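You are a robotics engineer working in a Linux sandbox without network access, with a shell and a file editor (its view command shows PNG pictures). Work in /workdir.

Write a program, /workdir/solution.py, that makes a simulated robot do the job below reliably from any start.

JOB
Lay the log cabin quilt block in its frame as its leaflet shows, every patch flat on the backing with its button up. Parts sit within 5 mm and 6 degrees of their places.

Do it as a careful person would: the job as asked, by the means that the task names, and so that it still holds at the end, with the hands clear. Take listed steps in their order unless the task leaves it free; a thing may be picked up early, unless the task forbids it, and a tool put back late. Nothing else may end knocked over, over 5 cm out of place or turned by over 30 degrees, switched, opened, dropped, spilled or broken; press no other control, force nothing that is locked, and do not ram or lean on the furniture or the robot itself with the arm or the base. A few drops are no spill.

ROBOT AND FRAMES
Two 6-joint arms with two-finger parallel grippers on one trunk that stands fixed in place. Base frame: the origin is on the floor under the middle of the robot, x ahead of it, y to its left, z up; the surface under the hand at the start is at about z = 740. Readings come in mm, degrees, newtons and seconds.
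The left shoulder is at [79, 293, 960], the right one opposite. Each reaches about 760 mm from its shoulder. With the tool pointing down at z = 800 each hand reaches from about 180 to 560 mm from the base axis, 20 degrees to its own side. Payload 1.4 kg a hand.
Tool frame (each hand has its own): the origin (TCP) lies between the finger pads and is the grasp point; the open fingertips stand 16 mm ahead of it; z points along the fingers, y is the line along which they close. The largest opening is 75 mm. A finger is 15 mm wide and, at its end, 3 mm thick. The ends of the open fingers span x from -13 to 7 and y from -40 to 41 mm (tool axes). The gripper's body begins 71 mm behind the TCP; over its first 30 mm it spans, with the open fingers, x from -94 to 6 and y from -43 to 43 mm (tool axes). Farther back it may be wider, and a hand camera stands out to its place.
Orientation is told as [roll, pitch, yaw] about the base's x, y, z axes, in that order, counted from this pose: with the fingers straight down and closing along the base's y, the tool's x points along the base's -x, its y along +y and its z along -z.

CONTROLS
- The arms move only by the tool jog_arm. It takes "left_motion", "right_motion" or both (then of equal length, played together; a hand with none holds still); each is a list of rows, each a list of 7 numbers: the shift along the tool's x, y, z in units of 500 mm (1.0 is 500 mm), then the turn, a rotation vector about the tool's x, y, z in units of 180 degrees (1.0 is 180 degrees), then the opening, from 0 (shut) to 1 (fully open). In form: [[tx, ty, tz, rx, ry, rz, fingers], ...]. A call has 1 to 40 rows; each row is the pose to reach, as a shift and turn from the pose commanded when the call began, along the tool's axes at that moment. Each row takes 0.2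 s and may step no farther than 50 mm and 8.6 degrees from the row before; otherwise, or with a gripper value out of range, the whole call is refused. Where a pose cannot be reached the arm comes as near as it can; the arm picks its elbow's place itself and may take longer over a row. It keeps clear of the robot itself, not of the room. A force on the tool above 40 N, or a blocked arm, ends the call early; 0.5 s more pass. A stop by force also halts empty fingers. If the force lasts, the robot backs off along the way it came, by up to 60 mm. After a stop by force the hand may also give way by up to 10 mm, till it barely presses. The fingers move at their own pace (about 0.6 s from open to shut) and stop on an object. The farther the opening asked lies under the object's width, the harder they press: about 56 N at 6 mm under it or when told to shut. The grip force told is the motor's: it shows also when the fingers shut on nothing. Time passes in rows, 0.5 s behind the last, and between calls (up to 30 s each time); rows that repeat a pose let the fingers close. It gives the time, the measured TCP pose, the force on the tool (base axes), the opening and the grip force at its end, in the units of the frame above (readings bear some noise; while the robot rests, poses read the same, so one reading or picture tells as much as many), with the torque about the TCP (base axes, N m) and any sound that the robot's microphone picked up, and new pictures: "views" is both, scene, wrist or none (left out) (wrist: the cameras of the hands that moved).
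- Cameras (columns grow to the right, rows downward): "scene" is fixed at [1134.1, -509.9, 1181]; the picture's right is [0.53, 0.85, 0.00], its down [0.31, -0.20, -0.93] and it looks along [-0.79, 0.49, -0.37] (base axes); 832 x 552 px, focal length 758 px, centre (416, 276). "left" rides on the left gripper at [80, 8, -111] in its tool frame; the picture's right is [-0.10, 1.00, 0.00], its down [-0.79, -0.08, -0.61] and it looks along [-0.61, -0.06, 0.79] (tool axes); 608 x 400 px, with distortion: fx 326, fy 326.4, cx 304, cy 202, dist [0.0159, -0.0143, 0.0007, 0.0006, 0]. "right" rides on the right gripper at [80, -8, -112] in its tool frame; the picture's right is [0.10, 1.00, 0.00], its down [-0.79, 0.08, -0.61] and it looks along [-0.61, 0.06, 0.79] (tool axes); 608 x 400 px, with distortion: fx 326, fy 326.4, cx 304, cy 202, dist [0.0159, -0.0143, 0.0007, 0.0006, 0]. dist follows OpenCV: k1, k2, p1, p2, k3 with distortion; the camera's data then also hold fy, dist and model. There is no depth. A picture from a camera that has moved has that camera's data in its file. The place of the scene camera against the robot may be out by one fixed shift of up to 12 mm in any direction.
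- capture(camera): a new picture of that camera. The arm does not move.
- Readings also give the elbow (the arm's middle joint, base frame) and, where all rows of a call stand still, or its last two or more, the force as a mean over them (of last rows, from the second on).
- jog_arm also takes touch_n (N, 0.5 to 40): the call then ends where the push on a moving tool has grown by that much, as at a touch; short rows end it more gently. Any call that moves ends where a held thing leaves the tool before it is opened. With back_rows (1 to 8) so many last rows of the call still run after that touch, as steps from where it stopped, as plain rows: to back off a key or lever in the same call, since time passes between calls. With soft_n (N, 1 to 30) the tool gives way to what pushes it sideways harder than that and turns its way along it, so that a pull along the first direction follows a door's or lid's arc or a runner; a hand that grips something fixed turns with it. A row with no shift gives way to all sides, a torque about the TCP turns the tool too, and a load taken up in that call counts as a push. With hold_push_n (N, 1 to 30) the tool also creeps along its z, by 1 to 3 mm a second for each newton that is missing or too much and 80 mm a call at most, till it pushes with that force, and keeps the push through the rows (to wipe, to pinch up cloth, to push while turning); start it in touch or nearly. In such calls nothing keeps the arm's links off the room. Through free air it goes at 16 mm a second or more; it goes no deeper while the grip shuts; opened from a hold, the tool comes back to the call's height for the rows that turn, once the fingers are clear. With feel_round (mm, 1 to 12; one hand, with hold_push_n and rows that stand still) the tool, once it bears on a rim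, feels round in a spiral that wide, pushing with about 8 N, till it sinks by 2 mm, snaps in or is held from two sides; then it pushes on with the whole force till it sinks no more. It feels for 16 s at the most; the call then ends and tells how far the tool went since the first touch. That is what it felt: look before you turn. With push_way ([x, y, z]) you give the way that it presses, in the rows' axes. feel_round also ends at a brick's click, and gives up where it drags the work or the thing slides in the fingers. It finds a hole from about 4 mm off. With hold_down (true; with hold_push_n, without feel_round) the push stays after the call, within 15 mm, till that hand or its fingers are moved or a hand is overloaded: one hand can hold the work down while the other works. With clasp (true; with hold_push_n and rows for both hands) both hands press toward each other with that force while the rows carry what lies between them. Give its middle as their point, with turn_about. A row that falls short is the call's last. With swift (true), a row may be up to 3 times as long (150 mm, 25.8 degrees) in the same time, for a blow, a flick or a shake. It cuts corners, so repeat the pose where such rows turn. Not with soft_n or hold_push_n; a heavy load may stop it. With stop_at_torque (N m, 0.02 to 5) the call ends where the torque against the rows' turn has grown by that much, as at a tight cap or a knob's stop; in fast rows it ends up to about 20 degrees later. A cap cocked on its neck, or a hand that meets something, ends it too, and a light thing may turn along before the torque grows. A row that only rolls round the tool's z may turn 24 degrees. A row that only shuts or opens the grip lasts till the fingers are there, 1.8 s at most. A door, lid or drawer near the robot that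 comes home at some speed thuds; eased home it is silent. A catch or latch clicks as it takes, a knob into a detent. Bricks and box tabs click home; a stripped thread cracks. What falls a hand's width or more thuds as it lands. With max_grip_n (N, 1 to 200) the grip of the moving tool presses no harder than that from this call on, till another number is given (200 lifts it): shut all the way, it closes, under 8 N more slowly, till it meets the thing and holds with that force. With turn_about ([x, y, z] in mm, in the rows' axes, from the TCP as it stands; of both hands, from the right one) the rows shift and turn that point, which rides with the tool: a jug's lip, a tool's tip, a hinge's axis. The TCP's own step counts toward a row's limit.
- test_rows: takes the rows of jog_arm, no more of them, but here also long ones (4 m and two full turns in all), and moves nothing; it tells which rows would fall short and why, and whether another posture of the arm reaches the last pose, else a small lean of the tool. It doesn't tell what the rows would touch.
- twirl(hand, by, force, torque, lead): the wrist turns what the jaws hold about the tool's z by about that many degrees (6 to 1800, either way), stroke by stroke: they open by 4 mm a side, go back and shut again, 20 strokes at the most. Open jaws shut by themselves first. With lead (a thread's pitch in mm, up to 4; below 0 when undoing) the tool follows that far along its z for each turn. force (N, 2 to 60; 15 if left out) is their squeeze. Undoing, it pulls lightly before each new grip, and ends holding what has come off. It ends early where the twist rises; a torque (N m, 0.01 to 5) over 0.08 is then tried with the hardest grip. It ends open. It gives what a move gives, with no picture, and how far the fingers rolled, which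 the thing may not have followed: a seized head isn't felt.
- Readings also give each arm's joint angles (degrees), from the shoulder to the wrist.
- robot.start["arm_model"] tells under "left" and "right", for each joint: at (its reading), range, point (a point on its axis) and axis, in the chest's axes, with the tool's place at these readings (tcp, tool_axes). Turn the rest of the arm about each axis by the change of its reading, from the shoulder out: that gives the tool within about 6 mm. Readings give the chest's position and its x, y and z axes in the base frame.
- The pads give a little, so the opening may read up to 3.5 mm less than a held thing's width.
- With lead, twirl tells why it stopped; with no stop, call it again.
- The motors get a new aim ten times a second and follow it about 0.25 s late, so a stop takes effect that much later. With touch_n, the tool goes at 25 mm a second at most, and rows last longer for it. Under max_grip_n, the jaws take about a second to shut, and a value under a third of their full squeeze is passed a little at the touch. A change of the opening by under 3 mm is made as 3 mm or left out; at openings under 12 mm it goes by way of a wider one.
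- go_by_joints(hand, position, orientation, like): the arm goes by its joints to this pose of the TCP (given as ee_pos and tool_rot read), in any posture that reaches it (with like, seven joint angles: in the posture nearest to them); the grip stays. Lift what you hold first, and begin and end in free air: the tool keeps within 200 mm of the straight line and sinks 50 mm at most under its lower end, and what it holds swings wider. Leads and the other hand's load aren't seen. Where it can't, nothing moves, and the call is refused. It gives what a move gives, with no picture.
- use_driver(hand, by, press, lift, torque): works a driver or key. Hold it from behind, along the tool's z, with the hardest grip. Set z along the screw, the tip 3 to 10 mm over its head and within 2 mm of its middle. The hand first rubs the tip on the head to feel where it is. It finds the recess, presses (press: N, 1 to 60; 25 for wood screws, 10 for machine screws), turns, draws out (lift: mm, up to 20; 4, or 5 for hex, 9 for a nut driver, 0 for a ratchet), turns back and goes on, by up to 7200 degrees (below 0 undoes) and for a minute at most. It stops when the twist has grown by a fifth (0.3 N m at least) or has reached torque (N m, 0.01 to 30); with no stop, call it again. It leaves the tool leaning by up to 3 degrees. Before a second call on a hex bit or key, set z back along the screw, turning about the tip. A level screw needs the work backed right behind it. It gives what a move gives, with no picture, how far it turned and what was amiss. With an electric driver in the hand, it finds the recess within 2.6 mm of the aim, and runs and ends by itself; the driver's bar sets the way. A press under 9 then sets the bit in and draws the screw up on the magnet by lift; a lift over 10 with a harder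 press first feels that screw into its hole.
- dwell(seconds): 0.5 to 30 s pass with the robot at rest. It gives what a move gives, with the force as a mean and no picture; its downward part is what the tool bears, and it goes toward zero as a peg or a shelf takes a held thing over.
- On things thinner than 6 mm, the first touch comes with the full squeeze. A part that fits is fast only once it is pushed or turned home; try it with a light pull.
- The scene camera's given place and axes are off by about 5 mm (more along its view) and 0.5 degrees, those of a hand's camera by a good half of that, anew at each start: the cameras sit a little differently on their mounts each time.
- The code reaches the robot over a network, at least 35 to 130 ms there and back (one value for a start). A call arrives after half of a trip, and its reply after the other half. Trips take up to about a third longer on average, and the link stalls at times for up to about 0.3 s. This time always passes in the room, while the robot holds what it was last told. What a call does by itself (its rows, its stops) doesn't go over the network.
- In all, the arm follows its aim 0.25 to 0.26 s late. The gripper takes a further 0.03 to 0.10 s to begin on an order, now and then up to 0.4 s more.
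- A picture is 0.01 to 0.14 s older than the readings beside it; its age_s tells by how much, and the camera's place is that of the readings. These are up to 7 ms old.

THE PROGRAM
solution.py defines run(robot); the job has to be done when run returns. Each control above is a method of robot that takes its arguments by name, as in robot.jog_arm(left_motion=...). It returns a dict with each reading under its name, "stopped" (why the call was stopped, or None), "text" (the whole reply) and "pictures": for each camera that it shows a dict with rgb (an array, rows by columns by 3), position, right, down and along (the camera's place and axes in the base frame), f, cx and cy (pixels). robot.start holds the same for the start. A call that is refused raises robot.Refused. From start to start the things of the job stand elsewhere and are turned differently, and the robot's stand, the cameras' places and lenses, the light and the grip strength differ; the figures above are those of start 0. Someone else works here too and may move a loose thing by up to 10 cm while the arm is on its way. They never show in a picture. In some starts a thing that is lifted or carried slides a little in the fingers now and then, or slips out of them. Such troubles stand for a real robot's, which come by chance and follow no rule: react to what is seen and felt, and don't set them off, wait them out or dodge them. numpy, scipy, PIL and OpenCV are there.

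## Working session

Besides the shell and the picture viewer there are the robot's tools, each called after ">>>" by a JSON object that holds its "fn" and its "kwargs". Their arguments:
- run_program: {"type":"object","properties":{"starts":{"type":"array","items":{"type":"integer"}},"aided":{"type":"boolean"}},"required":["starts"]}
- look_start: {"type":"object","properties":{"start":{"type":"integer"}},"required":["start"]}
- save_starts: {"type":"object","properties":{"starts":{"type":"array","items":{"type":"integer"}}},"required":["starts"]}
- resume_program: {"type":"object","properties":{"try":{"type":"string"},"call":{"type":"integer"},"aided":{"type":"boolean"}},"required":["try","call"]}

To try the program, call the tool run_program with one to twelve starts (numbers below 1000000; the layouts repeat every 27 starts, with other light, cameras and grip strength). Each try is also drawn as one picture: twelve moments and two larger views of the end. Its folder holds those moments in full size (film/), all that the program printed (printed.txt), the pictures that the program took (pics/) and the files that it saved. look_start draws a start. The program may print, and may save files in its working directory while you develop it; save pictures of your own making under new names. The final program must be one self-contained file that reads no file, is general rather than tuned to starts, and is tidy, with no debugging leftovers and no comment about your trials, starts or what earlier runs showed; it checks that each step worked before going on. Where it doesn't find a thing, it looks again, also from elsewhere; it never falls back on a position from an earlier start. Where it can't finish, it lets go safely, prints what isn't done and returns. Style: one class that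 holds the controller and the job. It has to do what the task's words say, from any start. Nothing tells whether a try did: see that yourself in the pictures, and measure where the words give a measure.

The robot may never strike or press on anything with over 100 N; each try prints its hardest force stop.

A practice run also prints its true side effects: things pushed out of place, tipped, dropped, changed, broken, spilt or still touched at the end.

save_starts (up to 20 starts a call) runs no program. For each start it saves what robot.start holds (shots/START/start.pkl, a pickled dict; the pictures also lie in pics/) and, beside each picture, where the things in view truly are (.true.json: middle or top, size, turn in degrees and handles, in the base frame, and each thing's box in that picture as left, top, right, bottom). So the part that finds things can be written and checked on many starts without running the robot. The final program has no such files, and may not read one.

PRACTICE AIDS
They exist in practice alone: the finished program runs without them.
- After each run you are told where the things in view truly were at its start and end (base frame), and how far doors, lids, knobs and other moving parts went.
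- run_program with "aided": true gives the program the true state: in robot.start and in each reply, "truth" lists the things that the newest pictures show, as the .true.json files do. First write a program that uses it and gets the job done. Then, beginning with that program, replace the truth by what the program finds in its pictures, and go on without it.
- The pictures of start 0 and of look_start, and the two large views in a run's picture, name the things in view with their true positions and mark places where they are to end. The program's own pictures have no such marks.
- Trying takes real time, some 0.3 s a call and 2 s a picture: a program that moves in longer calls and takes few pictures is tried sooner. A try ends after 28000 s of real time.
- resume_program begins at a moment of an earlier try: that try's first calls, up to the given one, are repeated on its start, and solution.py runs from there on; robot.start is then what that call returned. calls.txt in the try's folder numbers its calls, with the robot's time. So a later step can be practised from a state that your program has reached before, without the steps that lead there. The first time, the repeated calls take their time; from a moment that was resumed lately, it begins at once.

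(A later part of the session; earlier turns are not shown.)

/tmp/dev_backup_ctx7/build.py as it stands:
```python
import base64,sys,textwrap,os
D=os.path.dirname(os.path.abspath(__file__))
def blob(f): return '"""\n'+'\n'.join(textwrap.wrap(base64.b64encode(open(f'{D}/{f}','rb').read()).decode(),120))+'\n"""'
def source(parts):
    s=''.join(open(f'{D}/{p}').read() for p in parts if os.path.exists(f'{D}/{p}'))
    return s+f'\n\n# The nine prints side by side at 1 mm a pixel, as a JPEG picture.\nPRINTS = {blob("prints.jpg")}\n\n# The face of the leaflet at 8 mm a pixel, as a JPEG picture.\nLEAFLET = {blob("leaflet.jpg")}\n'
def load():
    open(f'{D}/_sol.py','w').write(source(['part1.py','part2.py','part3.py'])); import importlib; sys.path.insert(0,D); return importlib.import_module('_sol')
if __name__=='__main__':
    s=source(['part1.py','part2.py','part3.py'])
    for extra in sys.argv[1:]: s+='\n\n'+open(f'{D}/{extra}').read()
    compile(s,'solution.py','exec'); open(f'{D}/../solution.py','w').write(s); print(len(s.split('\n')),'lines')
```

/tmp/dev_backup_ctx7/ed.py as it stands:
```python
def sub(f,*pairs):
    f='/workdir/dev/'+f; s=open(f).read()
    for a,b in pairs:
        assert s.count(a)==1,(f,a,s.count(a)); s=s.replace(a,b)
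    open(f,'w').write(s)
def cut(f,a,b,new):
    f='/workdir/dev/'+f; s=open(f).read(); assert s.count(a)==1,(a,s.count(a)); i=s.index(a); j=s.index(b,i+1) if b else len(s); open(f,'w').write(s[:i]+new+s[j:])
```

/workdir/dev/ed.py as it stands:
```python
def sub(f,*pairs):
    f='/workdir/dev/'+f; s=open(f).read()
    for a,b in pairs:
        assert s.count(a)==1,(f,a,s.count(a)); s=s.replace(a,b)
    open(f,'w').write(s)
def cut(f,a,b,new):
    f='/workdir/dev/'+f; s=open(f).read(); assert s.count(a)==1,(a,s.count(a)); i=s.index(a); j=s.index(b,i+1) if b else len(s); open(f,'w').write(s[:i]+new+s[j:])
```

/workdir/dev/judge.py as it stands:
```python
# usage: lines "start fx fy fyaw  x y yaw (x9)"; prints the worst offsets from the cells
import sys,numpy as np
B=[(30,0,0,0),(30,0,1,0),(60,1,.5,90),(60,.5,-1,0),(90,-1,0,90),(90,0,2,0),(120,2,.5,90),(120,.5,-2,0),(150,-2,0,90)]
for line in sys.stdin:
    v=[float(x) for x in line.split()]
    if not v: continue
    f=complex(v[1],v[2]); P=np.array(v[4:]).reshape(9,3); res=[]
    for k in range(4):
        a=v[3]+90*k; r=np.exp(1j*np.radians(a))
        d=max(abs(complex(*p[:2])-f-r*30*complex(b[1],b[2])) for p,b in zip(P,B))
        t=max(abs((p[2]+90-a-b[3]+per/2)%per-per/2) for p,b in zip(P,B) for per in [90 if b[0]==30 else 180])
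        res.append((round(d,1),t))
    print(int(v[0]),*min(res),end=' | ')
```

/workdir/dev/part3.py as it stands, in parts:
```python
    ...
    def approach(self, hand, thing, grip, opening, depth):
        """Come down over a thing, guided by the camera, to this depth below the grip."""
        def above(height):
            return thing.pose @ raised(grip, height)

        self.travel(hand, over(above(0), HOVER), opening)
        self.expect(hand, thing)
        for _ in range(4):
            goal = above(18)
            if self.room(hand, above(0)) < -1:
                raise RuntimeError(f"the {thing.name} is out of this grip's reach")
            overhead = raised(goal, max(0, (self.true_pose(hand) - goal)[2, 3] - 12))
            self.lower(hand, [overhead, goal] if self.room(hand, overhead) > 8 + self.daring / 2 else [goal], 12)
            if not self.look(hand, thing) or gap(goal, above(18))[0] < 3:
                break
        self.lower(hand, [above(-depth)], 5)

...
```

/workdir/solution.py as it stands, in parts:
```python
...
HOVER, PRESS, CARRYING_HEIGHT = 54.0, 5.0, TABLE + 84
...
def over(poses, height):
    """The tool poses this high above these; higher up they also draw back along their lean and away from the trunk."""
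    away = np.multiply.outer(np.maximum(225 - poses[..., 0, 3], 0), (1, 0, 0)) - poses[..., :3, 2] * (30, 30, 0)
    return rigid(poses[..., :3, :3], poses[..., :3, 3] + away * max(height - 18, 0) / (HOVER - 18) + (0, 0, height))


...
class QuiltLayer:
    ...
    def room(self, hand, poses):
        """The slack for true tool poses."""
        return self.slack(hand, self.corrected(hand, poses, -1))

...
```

```bash
cd /workdir/dev && python - <<'E'
from ed import sub
sub('part3.py',('''            if min(self.room(hand, above(0)), self.room(hand, over(above(0), HOVER)) + 3) < -1:
''','''            if self.room(hand, above(0)) < -1:
'''))
E
cd /workdir && python dev/fuzz.py 225 1 v 2>&1 | tail -1 | cut -c1-90; python dev/build.py && awk 'length>120{print FILENAME": "FNR": "length}' solution.py; cp solution.py dev/solution_042.py; md5sum solution.py; diff dev/solution_038.py solution.py
```

```text
(225, True, 15, 4, 347, ['short', 'short', 'short', 'short'], [], ['Trying again: the left
1787 lines
a5d0ae500d7c009b7a6de6076637f2b1  solution.py
601,603c601,604
<     def confirm(self, view, item):
<         """Fit one item by itself; gives it back if the picture bears it out."""
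<         change, _ = self.fit(view, [item], (4, 3, 2, 1.5, 1, 1) if item.thing is self.frame else (3, 2, 1, 1))
---
>     def confirm(self, view, item, coarse=()):
>         """Fit one item by itself, after any coarser rounds; gives it back if the picture bears it out."""
>         fine = (4, 3, 2, 1.5, 1, 1) if item.thing is self.frame else (3, 2, 1, 1)
>         change, _ = self.fit(view, [item], coarse + fine)
665a667
>         # The distance along the sight is the least sure, and the camera's own error may make the board seem low.
667,669c669,672
<             jitter = self.chance.normal(size=(8,) + spots.shape) * (1, 1, 0.8, 0.2, 0.2, 0.4) * spread
<             spots = np.vstack([spots, *(spots + jitter)])
<             spots[:, 2:5] = upright[2:5] + np.clip(spots[:, 2:5] - upright[2:5], (0, -5, -5), (30, 5, 5))
---
>             jitter = self.chance.normal(size=(8,) + spots.shape) * (1, 1, 0.8, 0.2, 0.2, 0.4)
>             jitter[..., :3] += self.chance.normal(size=(8, len(spots), 1)) * (spots[:, :3] - view.camera[:3, 3]) / 400
>             spots = np.vstack([spots, *(spots + jitter * spread)])
>             spots[:, 2:5] = upright[2:5] + np.clip(spots[:, 2:5] - upright[2:5], (-25, -5, -5), (30, 5, 5))
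716c719
<         def measure(pose):
---
>         def measure(pose, coarse=()):
718c721
<             return self.confirm(view, self.make_item(self.frame, pose, beside))
---
>             return self.confirm(view, self.make_item(self.frame, pose, beside), coarse)
724c727,731
<         if wanted and rough is None:
---
>             if wanted and not rim and not self.in_frame():
>                 # At a flat slant, a slight lean of the hand puts the rim far from where it is sought.
>                 view.hand.doubt = view.hand.doubt + np.diag([0, 1.5, 1.5]) ** 2
>                 rim = measure(pose, (16, 12, 8, 6))
>         if wanted and rough is None and not rim:
922c929
<     def slack(self, hand, poses):
---
>     def slack(self, hand, poses, opening=0.0):
924c931,932
<         (elbow, joints), balls = self.posture(hand, poses), HAND_BALLS
---
>         fingertips = [(0, side * max(opening / 2 - 12, 0), 0, 18) for side in (-1, 1)]
>         (elbow, joints), balls = self.posture(hand, poses), np.vstack([HAND_BALLS, fingertips])
942c950
<     def room(self, hand, poses):
---
>     def room(self, hand, poses, opening=0.0):
944c952
<         return self.slack(hand, self.corrected(hand, poses, -1))
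---
>         return self.slack(hand, self.corrected(hand, poses, -1), opening)
1006c1014
<     def free_way(self, hand, first, last):
---
>     def free_way(self, hand, first, last, opening):
1015c1023
<         tightest = self.slack(hand, ends) - 3
---
>         tightest = self.slack(hand, ends, opening) - 3
1021c1029
<             stops += list(nearby[self.slack(hand, nearby) > 12][:40])
---
>             stops += list(nearby[self.slack(hand, nearby, opening) > 12][:40])
1025c1033
<             return (self.slack(hand, leg) >= np.minimum(needed, 12)).all()
---
>             return (self.slack(hand, leg, opening) >= np.minimum(needed, 12)).all()
1049c1057
<         legs = [self.line(hand, hand.command, first, 16), *self.free_way(hand, first, last),
---
>         legs = [self.line(hand, hand.command, first, 16), *self.free_way(hand, first, last, opening or hand.asked),
1091c1099
<     def strain(self, hand, poses, margin):
---
>     def strain(self, hand, poses, margin, opening=0.0):
1096c1104
<         slack = self.room(hand, poses)
---
>         slack = self.room(hand, poses, opening)
1108c1116
<         costs = self.strain(hand, poses, 12) + ((tilts + 15) / 30) ** 2 + ((yaws - turn) / 70) ** 2
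---
>         costs = self.strain(hand, poses, 12, FULL_OPENING) + ((tilts + 15) / 30) ** 2 + ((yaws - turn) / 70) ** 2
1126c1134,1135
<         self.leaflet = level(face, face[2, 3]) @ planar(*-BOARD_MIDDLE) if score > 0.33 else None
---
>         height = max(face[2, 3], TABLE + BOARD_MIDDLE[2])
>         self.leaflet = level(face, height) @ planar(*-BOARD_MIDDLE) if score > 0.33 else None
1415c1424,1428
<         self.travel(hand, over(pose @ inv(hand.grip), HOVER))
---
>         """Set the carried patch on the table; a hand that is nearly over the place goes straight down."""
>         hover = over(pose @ inv(hand.grip), HOVER)
>         distance, angle = gap(self.true_pose(hand), hover)
>         if distance > 45 or angle > 10:
>             self.travel(hand, hover)
```

>>> {"fn": "run_program", "kwargs": {"starts": [5023,5024,5025,5026,5027,5028,5029,5030,5031,5032,5033,5034]}}

```text
start 5023: the program ran to its end; ended at 671 s after 299 calls; force stops 0; side effects: none; picture: runs/042_start5023/film.png
truly, at the start (base frame, mm): quilt block frame middle [633.0, 58.0, 749.0], turned -88.0 degrees; square patch middle [276.0, -166.0, 753.0], turned 128.0 degrees; square patch middle [229.0, -81.0, 753.0], turned -173.0 degrees; strip patch middle [324.0, -53.0, 753.0], turned -15.0 degrees; strip patch middle [225.0, 30.0, 753.0], turned 32.0 degrees; strip patch middle [331.0, 59.0, 753.0], turned -14.0 degrees; strip patch middle [446.0, -239.0, 753.0], turned -143.0 degrees; strip patch middle [508.0, -124.0, 753.0], turned -97.0 degrees; strip patch middle [401.0, 77.0, 753.0], turned 1.0 degrees; strip patch middle [481.0, 74.0, 753.0], turned -25.0 degrees; quilt block leaflet middle [483.0, 270.0, 873.0], turned 1.0 degrees
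truly, at the end (base frame, mm): quilt block frame middle [384.0, -250.0, 749.0], turned -89.0 degrees; square patch middle [384.0, -250.0, 761.0], turned -179.0 degrees; square patch middle [355.0, -250.0, 761.0], turned 91.0 degrees; strip patch middle [369.0, -220.0, 761.0], turned -89.0 degrees; strip patch middle [413.0, -234.0, 761.0], turned 1.0 degrees; strip patch middle [385.0, -279.0, 761.0], turned 91.0 degrees; strip patch middle [325.0, -250.0, 761.0], turned -179.0 degrees; strip patch middle [368.0, -190.0, 761.0], turned -89.0 degrees; strip patch middle [444.0, -233.0, 761.0], turned -179.0 degrees; strip patch middle [385.0, -309.0, 761.0], turned 91.0 degrees; quilt block leaflet middle [483.0, 270.0, 873.0], turned 1.0 degrees
Trying again: the cream patch was not where expected.
Trying again: the frame was not where expected.
The block is laid.

start 5024: the program ran to its end; ended at 649 s after 271 calls; force stops 0; side effects: none; picture: runs/042_start5024/film.png
truly, at the start (base frame, mm): quilt block frame middle [695.0, -64.0, 749.0], turned 166.0 degrees; square patch middle [435.0, -151.0, 753.0], turned -91.0 degrees; square patch middle [283.0, 136.0, 753.0], turned 19.0 degrees; strip patch middle [266.0, 263.0, 753.0], turned 69.0 degrees; strip patch middle [274.0, -154.0, 753.0], turned 173.0 degrees; strip patch middle [269.0, 26.0, 753.0], turned -31.0 degrees; strip patch middle [480.0, -93.0, 753.0], turned 104.0 degrees; strip patch middle [354.0, -171.0, 753.0], turned 159.0 degrees; strip patch middle [394.0, 94.0, 753.0], turned -16.0 degrees; strip patch middle [486.0, 52.0, 753.0], turned 13.0 degrees; quilt block leaflet middle [545.0, 274.0, 873.0], turned 0.0 degrees
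truly, at the end (base frame, mm): quilt block frame middle [519.0, -276.0, 749.0], turned 166.0 degrees; square patch middle [519.0, -275.0, 761.0], turned -104.0 degrees; square patch middle [490.0, -268.0, 761.0], turned -14.0 degrees; strip patch middle [512.0, -243.0, 761.0], turned -104.0 degrees; strip patch middle [551.0, -268.0, 761.0], turned -14.0 degrees; strip patch middle [511.0, -304.0, 761.0], turned -104.0 degrees; strip patch middle [461.0, -260.0, 761.0], turned 166.0 degrees; strip patch middle [519.0, -213.0, 761.0], turned 76.0 degrees; strip patch middle [581.0, -275.0, 761.0], turned -14.0 degrees; strip patch middle [504.0, -333.0, 761.0], turned 76.0 degrees; quilt block leaflet middle [545.0, 274.0, 873.0], turned 0.0 degrees
Trying again: the purple patch is out of this grip's reach.
The block is laid.

start 5025: the program ran to its end; ended at 625 s after 273 calls; force stops 0; side effects: none; picture: runs/042_start5025/film.png
truly, at the start (base frame, mm): quilt block frame middle [645.0, -30.0, 749.0], turned -146.0 degrees; square patch middle [381.0, 4.0, 753.0], turned -107.0 degrees; square patch middle [198.0, 178.0, 753.0], turned 37.0 degrees; strip patch middle [354.0, -247.0, 753.0], turned -40.0 degrees; strip patch middle [267.0, 8.0, 753.0], turned 97.0 degrees; strip patch middle [357.0, 95.0, 753.0], turned -19.0 degrees; strip patch middle [259.0, 111.0, 753.0], turned -176.0 degrees; strip patch middle [456.0, 71.0, 753.0], turned -22.0 degrees; quilt block leaflet middle [423.0, -98.0, 897.0], turned -176.0 degrees
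truly, at the end (base frame, mm): quilt block frame middle [465.0, 195.0, 749.0], turned -147.0 degrees; square patch middle [465.0, 195.0, 761.0], turned -57.0 degrees; square patch middle [449.0, 220.0, 761.0], turned 123.0 degrees; strip patch middle [482.0, 224.0, 761.0], turned -147.0 degrees; strip patch middle [494.0, 178.0, 761.0], turned -57.0 degrees; strip patch middle [441.0, 179.0, 761.0], turned 33.0 degrees; strip patch middle [433.0, 246.0, 761.0], turned -57.0 degrees; strip patch middle [507.0, 240.0, 761.0], turned -147.0 degrees; strip patch middle [511.0, 153.0, 761.0], turned -57.0 degrees; strip patch middle [415.0, 162.0, 761.0], turned 33.0 degrees; quilt block leaflet middle [424.0, -114.0, 873.0], turned -173.0 degrees
The block is laid.

start 5026: the program ran to its end; ended at 685 s after 317 calls; force stops 0; side effects: none; picture: runs/042_start5026/film.png
truly, at the start (base frame, mm): quilt block frame middle [740.0, 128.0, 749.0], turned 69.0 degrees; square patch middle [529.0, -17.0, 753.0], turned 97.0 degrees; square patch middle [362.0, 137.0, 753.0], turned -66.0 degrees; strip patch middle [365.0, 224.0, 753.0], turned 13.0 degrees; strip patch middle [313.0, 59.0, 753.0], turned -10.0 degrees; strip patch middle [473.0, 137.0, 753.0], turned -7.0 degrees; strip patch middle [724.0, -93.0, 753.0], turned 58.0 degrees; strip patch middle [433.0, 17.0, 753.0], turned 97.0 degrees; strip patch middle [377.0, -154.0, 753.0], turned -6.0 degrees; strip patch middle [539.0, 136.0, 753.0], turned 176.0 degrees; quilt block leaflet middle [595.0, 374.0, 873.0], turned 0.0 degrees
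truly, at the end (base frame, mm): quilt block frame middle [490.0, 130.0, 749.0], turned 66.0 degrees; square patch middle [490.0, 131.0, 761.0], turned 156.0 degrees; square patch middle [463.0, 143.0, 761.0], turned 66.0 degrees; strip patch middle [488.0, 164.0, 761.0], turned 66.0 degrees; strip patch middle [523.0, 132.0, 761.0], turned 156.0 degrees; strip patch middle [478.0, 104.0, 761.0], turned -114.0 degrees; strip patch middle [435.0, 155.0, 761.0], turned 156.0 degrees; strip patch middle [501.0, 192.0, 761.0], turned 66.0 degrees; strip patch middle [551.0, 120.0, 761.0], turned -24.0 degrees; strip patch middle [466.0, 76.0, 761.0], turned -114.0 degrees; quilt block leaflet middle [595.0, 374.0, 873.0], turned 0.0 degrees
Trying again: the fingers missed the frame.
The block is laid.

start 5027: the program ran to its end; ended at 625 s after 275 calls; force stops 0; side effects: none; picture: runs/042_start5027/film.png
truly, at the start (base frame, mm): quilt block frame middle [707.0, 114.0, 749.0], turned 12.0 degrees; square patch middle [433.0, -54.0, 753.0], turned 101.0 degrees; square patch middle [266.0, 216.0, 753.0], turned -173.0 degrees; strip patch middle [344.0, -64.0, 753.0], turned -57.0 degrees; strip patch middle [264.0, 80.0, 753.0], turned -175.0 degrees; strip patch middle [364.0, 197.0, 753.0], turned 66.0 degrees; strip patch middle [303.0, -149.0, 753.0], turned 122.0 degrees; strip patch middle [363.0, 63.0, 753.0], turned 5.0 degrees; strip patch middle [556.0, -95.0, 753.0], turned 50.0 degrees; strip patch middle [513.0, 103.0, 753.0], turned 135.0 degrees; quilt block leaflet middle [496.0, 376.0, 873.0], turned -2.0 degrees
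truly, at the end (base frame, mm): quilt block frame middle [414.0, 55.0, 749.0], turned 12.0 degrees; square patch middle [414.0, 55.0, 761.0], turned -168.0 degrees; square patch middle [408.0, 84.0, 761.0], turned -78.0 degrees; strip patch middle [440.0, 76.0, 761.0], turned -168.0 degrees; strip patch middle [435.0, 29.0, 761.0], turned 102.0 degrees; strip patch middle [385.0, 50.0, 761.0], turned -168.0 degrees; strip patch middle [403.0, 114.0, 761.0], turned 102.0 degrees; strip patch middle [470.0, 82.0, 761.0], turned 11.0 degrees; strip patch middle [441.0, 0.0, 761.0], turned 102.0 degrees; strip patch middle [356.0, 42.0, 761.0], turned -169.0 degrees; quilt block leaflet middle [496.0, 376.0, 873.0], turned -2.0 degrees
The block is laid.

start 5028: the program ran to its end; ended at 767 s after 328 calls; force stops 0; side effects: none; picture: runs/042_start5028/film.png
truly, at the start (base frame, mm): quilt block frame middle [679.0, 65.0, 749.0], turned -160.0 degrees; square patch middle [522.0, -67.0, 753.0], turned 65.0 degrees; square patch middle [436.0, -77.0, 753.0], turned -70.0 degrees; strip patch middle [338.0, -82.0, 753.0], turned -36.0 degrees; strip patch middle [506.0, -153.0, 753.0], turned 16.0 degrees; strip patch middle [342.0, 113.0, 753.0], turned -4.0 degrees; strip patch middle [255.0, 147.0, 753.0], turned 53.0 degrees; strip patch middle [405.0, 12.0, 753.0], turned -102.0 degrees; strip patch middle [450.0, 141.0, 753.0], turned 2.0 degrees; strip patch middle [518.0, 117.0, 753.0], turned 9.0 degrees; quilt block leaflet middle [574.0, 328.0, 873.0], turned -1.0 degrees
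truly, at the end (base frame, mm): quilt block frame middle [413.0, -210.0, 749.0], turned -161.0 degrees; square patch middle [413.0, -210.0, 761.0], turned -162.0 degrees; square patch middle [404.0, -182.0, 761.0], turned -162.0 degrees; strip patch middle [437.0, -186.0, 761.0], turned -162.0 degrees; strip patch middle [437.0, -233.0, 761.0], turned 108.0 degrees; strip patch middle [385.0, -218.0, 761.0], turned -162.0 degrees; strip patch middle [395.0, -152.0, 761.0], turned -72.0 degrees; strip patch middle [465.0, -176.0, 761.0], turned -162.0 degrees; strip patch middle [447.0, -261.0, 761.0], turned -71.0 degrees; strip patch middle [356.0, -229.0, 761.0], turned -162.0 degrees; quilt block leaflet middle [574.0, 328.0, 873.0], turned -1.0 degrees
The block is laid.

start 5029: the program ran to its end; ended at 625 s after 276 calls; force stops 0; side effects: none; picture: runs/042_start5029/film.png
truly, at the start (base frame, mm): quilt block frame middle [690.0, -59.0, 749.0], turned 177.0 degrees; square patch middle [546.0, -64.0, 753.0], turned 144.0 degrees; square patch middle [297.0, -189.0, 753.0], turned 166.0 degrees; strip patch middle [427.0, -37.0, 753.0], turned -113.0 degrees; strip patch middle [375.0, 89.0, 753.0], turned 173.0 degrees; strip patch middle [295.0, 66.0, 753.0], turned -15.0 degrees; strip patch middle [395.0, -297.0, 753.0], turned -71.0 degrees; strip patch middle [538.0, -176.0, 753.0], turned -152.0 degrees; strip patch middle [453.0, 78.0, 753.0], turned -2.0 degrees; strip patch middle [528.0, 49.0, 753.0], turned -3.0 degrees; quilt block leaflet middle [560.0, 258.0, 873.0], turned 1.0 degrees
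truly, at the end (base frame, mm): quilt block frame middle [446.0, -120.0, 749.0], turned 176.0 degrees; square patch middle [446.0, -119.0, 761.0], turned -95.0 degrees; square patch middle [416.0, -117.0, 761.0], turned 175.0 degrees; strip patch middle [433.0, -89.0, 761.0], turned -95.0 degrees; strip patch middle [477.0, -107.0, 761.0], turned 175.0 degrees; strip patch middle [444.0, -149.0, 761.0], turned 85.0 degrees; strip patch middle [387.0, -114.0, 761.0], turned -5.0 degrees; strip patch middle [435.0, -58.0, 761.0], turned -95.0 degrees; strip patch middle [507.0, -109.0, 761.0], turned -4.0 degrees; strip patch middle [441.0, -179.0, 761.0], turned 86.0 degrees; quilt block leaflet middle [560.0, 258.0, 873.0], turned 1.0 degrees
The block is laid.

start 5030: the program ran to its end; ended at 652 s after 283 calls; force stops 0; side effects: none; picture: runs/042_start5030/film.png
truly, at the start (base frame, mm): quilt block frame middle [624.0, 65.0, 749.0], turned 14.0 degrees; square patch middle [190.0, -106.0, 753.0], turned 161.0 degrees; square patch middle [232.0, 254.0, 753.0], turned 109.0 degrees; strip patch middle [234.0, -204.0, 753.0], turned 135.0 degrees; strip patch middle [224.0, 70.0, 753.0], turned 80.0 degrees; strip patch middle [568.0, -145.0, 753.0], turned -64.0 degrees; strip patch middle [305.0, 152.0, 753.0], turned -10.0 degrees; strip patch middle [347.0, 12.0, 753.0], turned 7.0 degrees; strip patch middle [416.0, -225.0, 753.0], turned 103.0 degrees; strip patch middle [430.0, 77.0, 753.0], turned 24.0 degrees; quilt block leaflet middle [575.0, 292.0, 873.0], turned 0.0 degrees
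truly, at the end (base frame, mm): quilt block frame middle [360.0, -33.0, 749.0], turned 16.0 degrees; square patch middle [360.0, -32.0, 761.0], turned -164.0 degrees; square patch middle [352.0, -4.0, 761.0], turned -164.0 degrees; strip patch middle [385.0, -10.0, 761.0], turned -164.0 degrees; strip patch middle [383.0, -57.0, 761.0], turned 106.0 degrees; strip patch middle [332.0, -40.0, 761.0], turned -164.0 degrees; strip patch middle [345.0, 26.0, 761.0], turned -74.0 degrees; strip patch middle [414.0, -2.0, 761.0], turned 15.0 degrees; strip patch middle [391.0, -86.0, 761.0], turned 106.0 degrees; strip patch middle [303.0, -50.0, 761.0], turned -164.0 degrees; quilt block leaflet middle [573.0, 306.0, 873.0], turned -3.0 degrees
Trying again: the yellow patch does not go into its place.
The block is laid.

start 5031: the program ran to its end; ended at 776 s after 314 calls; force stops 0; side effects: none; picture: runs/042_start5031/film.png
truly, at the start (base frame, mm): quilt block frame middle [677.0, 82.0, 749.0], turned -94.0 degrees; square patch middle [293.0, 72.0, 753.0], turned -171.0 degrees; square patch middle [364.0, 110.0, 753.0], turned 5.0 degrees; strip patch middle [522.0, 202.0, 753.0], turned -71.0 degrees; strip patch middle [306.0, 228.0, 753.0], turned 6.0 degrees; strip patch middle [259.0, 334.0, 753.0], turned -131.0 degrees; strip patch middle [634.0, -159.0, 753.0], turned 98.0 degrees; strip patch middle [368.0, -17.0, 753.0], turned 0.0 degrees; strip patch middle [479.0, 4.0, 753.0], turned -129.0 degrees; strip patch middle [383.0, -135.0, 753.0], turned 69.0 degrees; quilt block leaflet middle [529.0, 381.0, 873.0], turned 0.0 degrees
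truly, at the end (base frame, mm): quilt block frame middle [457.0, 61.0, 749.0], turned -94.0 degrees; square patch middle [457.0, 61.0, 761.0], turned 86.0 degrees; square patch middle [459.0, 91.0, 761.0], turned -4.0 degrees; strip patch middle [488.0, 74.0, 761.0], turned 176.0 degrees; strip patch middle [470.0, 31.0, 761.0], turned -94.0 degrees; strip patch middle [428.0, 64.0, 761.0], turned -4.0 degrees; strip patch middle [462.0, 121.0, 761.0], turned -94.0 degrees; strip patch middle [518.0, 72.0, 761.0], turned -4.0 degrees; strip patch middle [468.0, 1.0, 761.0], turned 86.0 degrees; strip patch middle [398.0, 65.0, 761.0], turned 176.0 degrees; quilt block leaflet middle [529.0, 381.0, 873.0], turned 0.0 degrees
The block is laid.

start 5032: the program ran to its end; ended at 676 s after 296 calls; force stops 0; side effects: none; picture: runs/042_start5032/film.png
truly, at the start (base frame, mm): quilt block frame middle [639.0, 107.0, 749.0], turned 90.0 degrees; square patch middle [431.0, 226.0, 753.0], turned 130.0 degrees; square patch middle [439.0, -154.0, 753.0], turned -95.0 degrees; strip patch middle [391.0, 105.0, 753.0], turned 10.0 degrees; strip patch middle [280.0, 128.0, 753.0], turned -25.0 degrees; strip patch middle [303.0, -146.0, 753.0], turned 172.0 degrees; strip patch middle [556.0, -79.0, 753.0], turned 67.0 degrees; strip patch middle [310.0, 3.0, 753.0], turned -128.0 degrees; strip patch middle [237.0, 328.0, 753.0], turned -171.0 degrees; strip patch middle [459.0, 73.0, 753.0], turned -166.0 degrees; quilt block leaflet middle [532.0, 373.0, 873.0], turned 0.0 degrees
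truly, at the end (base frame, mm): quilt block frame middle [352.0, 68.0, 749.0], turned 91.0 degrees; square patch middle [353.0, 68.0, 761.0], turned 91.0 degrees; square patch middle [352.0, 98.0, 761.0], turned -89.0 degrees; strip patch middle [382.0, 84.0, 761.0], turned 1.0 degrees; strip patch middle [368.0, 39.0, 761.0], turned -89.0 degrees; strip patch middle [323.0, 68.0, 761.0], turned -179.0 degrees; strip patch middle [352.0, 128.0, 761.0], turned 91.0 degrees; strip patch middle [413.0, 84.0, 761.0], turned 1.0 degrees; strip patch middle [369.0, 9.0, 761.0], turned -89.0 degrees; strip patch middle [293.0, 66.0, 761.0], turned 1.0 degrees; quilt block leaflet middle [532.0, 373.0, 873.0], turned 0.0 degrees
The block is laid.

start 5033: the program ran to its end; ended at 732 s after 311 calls; force stops 1, the hardest at 40 N; side effects: none; picture: runs/042_start5033/film.png
truly, at the start (base frame, mm): quilt block frame middle [709.0, -20.0, 749.0], turned 111.0 degrees; square patch middle [683.0, 152.0, 753.0], turned 153.0 degrees; square patch middle [304.0, -172.0, 753.0], turned -132.0 degrees; strip patch middle [344.0, -33.0, 753.0], turned -127.0 degrees; strip patch middle [416.0, -187.0, 753.0], turned 89.0 degrees; strip patch middle [325.0, 62.0, 753.0], turned 65.0 degrees; strip patch middle [515.0, 19.0, 753.0], turned -64.0 degrees; strip patch middle [428.0, 3.0, 753.0], turned -3.0 degrees; strip patch middle [319.0, 197.0, 753.0], turned -33.0 degrees; strip patch middle [472.0, 113.0, 753.0], turned -96.0 degrees; quilt block leaflet middle [629.0, 294.0, 873.0], turned 3.0 degrees
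truly, at the end (base frame, mm): quilt block frame middle [461.0, -193.0, 749.0], turned 125.0 degrees; square patch middle [461.0, -193.0, 761.0], turned -55.0 degrees; square patch middle [444.0, -169.0, 761.0], turned -145.0 degrees; strip patch middle [477.0, -164.0, 761.0], turned -145.0 degrees; strip patch middle [490.0, -209.0, 761.0], turned 125.0 degrees; strip patch middle [437.0, -209.0, 761.0], turned 35.0 degrees; strip patch middle [427.0, -143.0, 761.0], turned -55.0 degrees; strip patch middle [501.0, -146.0, 761.0], turned 35.0 degrees; strip patch middle [508.0, -233.0, 761.0], turned -55.0 degrees; strip patch middle [411.0, -227.0, 761.0], turned -145.0 degrees; quilt block leaflet middle [629.0, 294.0, 873.0], turned 3.0 degrees
Trying again: the right arm fell short (stopped in row 1 (right hand): the force on the tool passed its limit at 40 N (the readings are from after the stop); the commanded pose is now the measured one).
The block is laid.

start 5034: the program ran to its end; ended at 700 s after 300 calls; force stops 0; side effects: none; picture: runs/042_start5034/film.png
truly, at the start (base frame, mm): quilt block frame middle [640.0, -143.0, 749.0], turned 2.0 degrees; square patch middle [304.0, -153.0, 753.0], turned -69.0 degrees; square patch middle [270.0, 113.0, 753.0], turned 171.0 degrees; strip patch middle [478.0, -217.0, 753.0], turned -98.0 degrees; strip patch middle [332.0, 44.0, 753.0], turned -110.0 degrees; strip patch middle [434.0, 59.0, 753.0], turned -110.0 degrees; strip patch middle [441.0, -72.0, 753.0], turned 4.0 degrees; strip patch middle [286.0, -89.0, 753.0], turned -101.0 degrees; strip patch middle [666.0, 45.0, 753.0], turned -34.0 degrees; strip patch middle [535.0, 63.0, 753.0], turned 8.0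 degrees; quilt block leaflet middle [552.0, 274.0, 873.0], turned 0.0 degrees
truly, at the end (base frame, mm): quilt block frame middle [368.0, -279.0, 749.0], turned 3.0 degrees; square patch middle [368.0, -279.0, 761.0], turned 93.0 degrees; square patch middle [367.0, -249.0, 761.0], turned -177.0 degrees; strip patch middle [397.0, -262.0, 761.0], turned -177.0 degrees; strip patch middle [384.0, -308.0, 761.0], turned -87.0 degrees; strip patch middle [338.0, -279.0, 761.0], turned 3.0 degrees; strip patch middle [365.0, -219.0, 761.0], turned 93.0 degrees; strip patch middle [427.0, -261.0, 761.0], turned -177.0 degrees; strip patch middle [386.0, -338.0, 761.0], turned -87.0 degrees; strip patch middle [308.0, -281.0, 761.0], turned -177.0 degrees; quilt block leaflet middle [552.0, 274.0, 873.0], turned 0.0 degrees
The block is laid.
```

```bash
cd /workdir/dev && md5sum ../solution.py solution_042.py && cat > j42.txt <<'E'
5023 384 -250 -89 384 -250 -179 355 -250 91 369 -220 -89 413 -234 1 385 -279 91 325 -250 -179 368 -190 -89 444 -233 -179 385 -309 91
5024 519 -276 166 519 -275 -104 490 -268 -14 512 -243 -104 551 -268 -14 511 -304 -104 461 -260 166 519 -213 76 581 -275 -14 504 -333 76
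5025 465 195 -147 465 195 -57 449 220 123 482 224 -147 494 178 -57 441 179 33 433 246 -57 507 240 -147 511 153 -57 415 162 33
5026 490 130 66 490 131 156 463 143 66 488 164 66 523 132 156 478 104 -114 435 155 156 501 192 66 551 120 -24 466 76 -114
5027 414 55 12 414 55 -168 408 84 -78 440 76 -168 435 29 102 385 50 -168 403 114 102 470 82 11 441 0 102 356 42 -169
5028 413 -210 -161 413 -210 -162 404 -182 -162 437 -186 -162 437 -233 108 385 -218 -162 395 -152 -72 465 -176 -162 447 -261 -71 356 -229 -162
5029 446 -120 176 446 -119 -95 416 -117 175 433 -89 -95 477 -107 175 444 -149 85 387 -114 -5 435 -58 -95 507 -109 -4 441 -179 86
5030 360 -33 16 360 -32 -164 352 -4 -164 385 -10 -164 383 -57 106 332 -40 -164 345 26 -74 414 -2 15 391 -86 106 303 -50 -164
5031 457 61 -94 457 61 86 459 91 -4 488 74 176 470 31 -94 428 64 -4 462 121 -94 518 72 -4 468 1 86 398 65 176
5032 352 68 91 353 68 91 352 98 -89 382 84 1 368 39 -89 323 68 -179 352 128 91 413 84 1 369 9 -89 293 66 1
5033 461 -193 125 461 -193 -55 444 -169 -145 477 -164 -145 490 -209 125 437 -209 35 427 -143 -55 501 -146 35 508 -233 -55 411 -227 -145
5034 368 -279 3 368 -279 93 367 -249 -177 397 -262 -177 384 -308 -87 338 -279 3 365 -219 93 427 -261 -177 386 -338 -87 308 -281 -177
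E
python judge.py < j42.txt; echo; grep -v "s jog_arm$" ../runs/042_start5033/calls.txt | head; python - <<'E'
import glob,cv2,numpy as np
F=sorted(glob.glob('/workdir/runs/042_start5030/film/*.png'))
a=cv2.imread(F[0],0); H,W=a.shape; print(H,W)
E
```

```text
a5d0ae500d7c009b7a6de6076637f2b1  ../solution.py
a5d0ae500d7c009b7a6de6076637f2b1  solution_042.py
5023 1.4 0.0 | 5024 1.5 0.0 | 5025 1.2 0.0 | 5026 1.4 0.0 | 5027 1.5 1.0 | 5028 2.0 1.0 | 5029 2.0 1.0 | 5030 2.0 1.0 | 5031 1.3 0.0 | 5032 1.4 0.0 | 5033 1.3 0.0 | 5034 1.6 0.0 | 
132 332.2 s go_by_joints
400 640
```

View /workdir/runs/042_start5030/film.png

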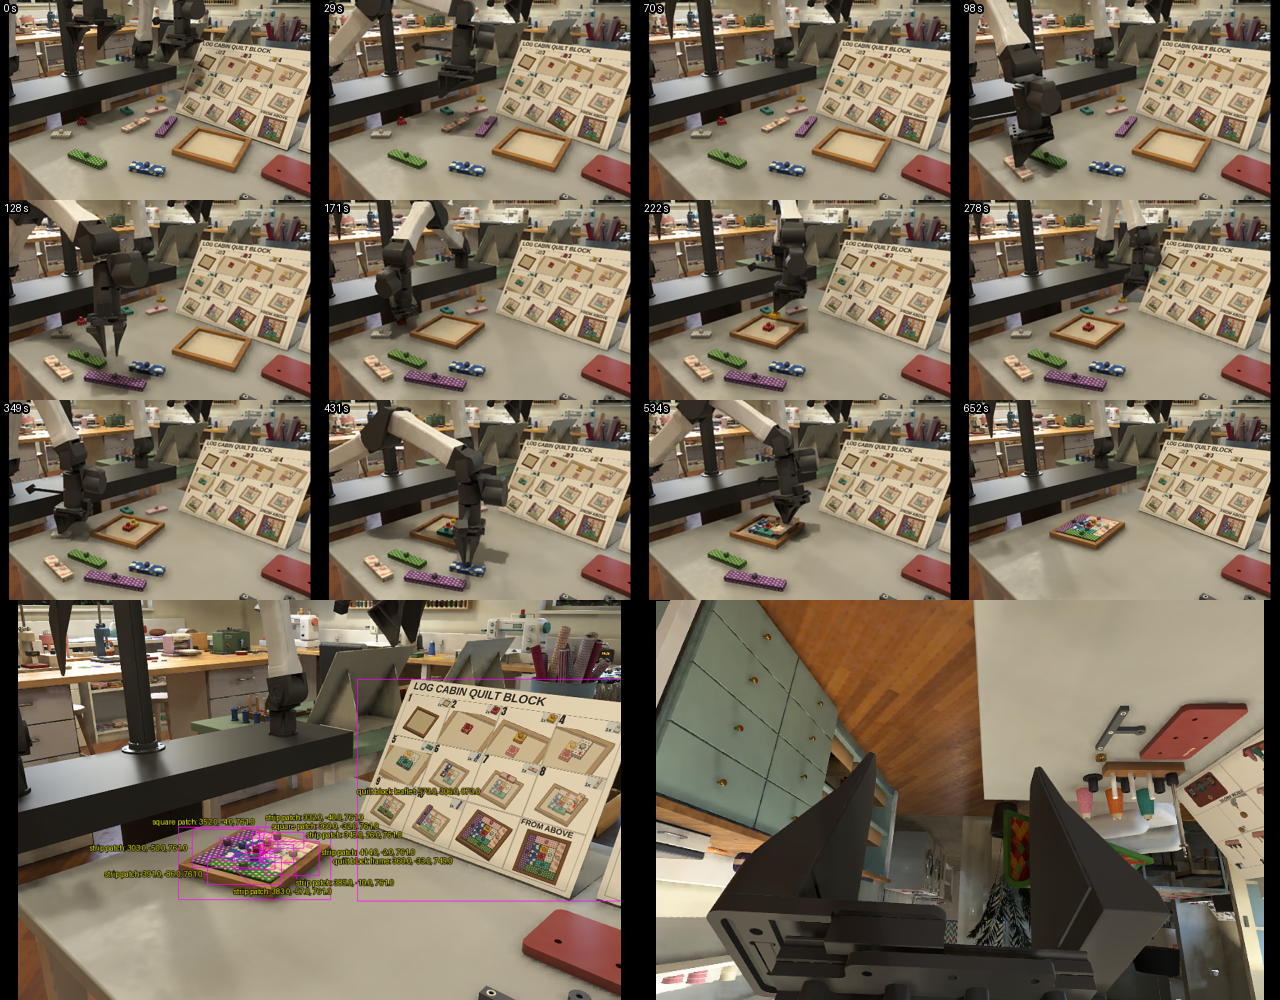

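```bash
cd /workdir && md5sum solution.py dev/solution_042.py && wc -l solution.py && ls runs | tail -15 && cat runs/042_start5030/printed.txt | tail -20 && cat runs/042_start5033/printed.txt | tail
```

```text
a5d0ae500d7c009b7a6de6076637f2b1  solution.py
a5d0ae500d7c009b7a6de6076637f2b1  dev/solution_042.py
1786 solution.py
040_start4052
041_start4006
041_start4024
042_start5023
042_start5024
042_start5025
042_start5026
042_start5027
042_start5028
042_start5029
042_start5030
042_start5031
042_start5032
042_start5033
042_start5034
Trying again: the yellow patch does not go into its place.
The block is laid.
Trying again: the right arm fell short (stopped in row 1 (right hand): the force on the tool passed its limit at 40 N (the readings are from after the stop); the commanded pose is now the measured one).
The block is laid.
```

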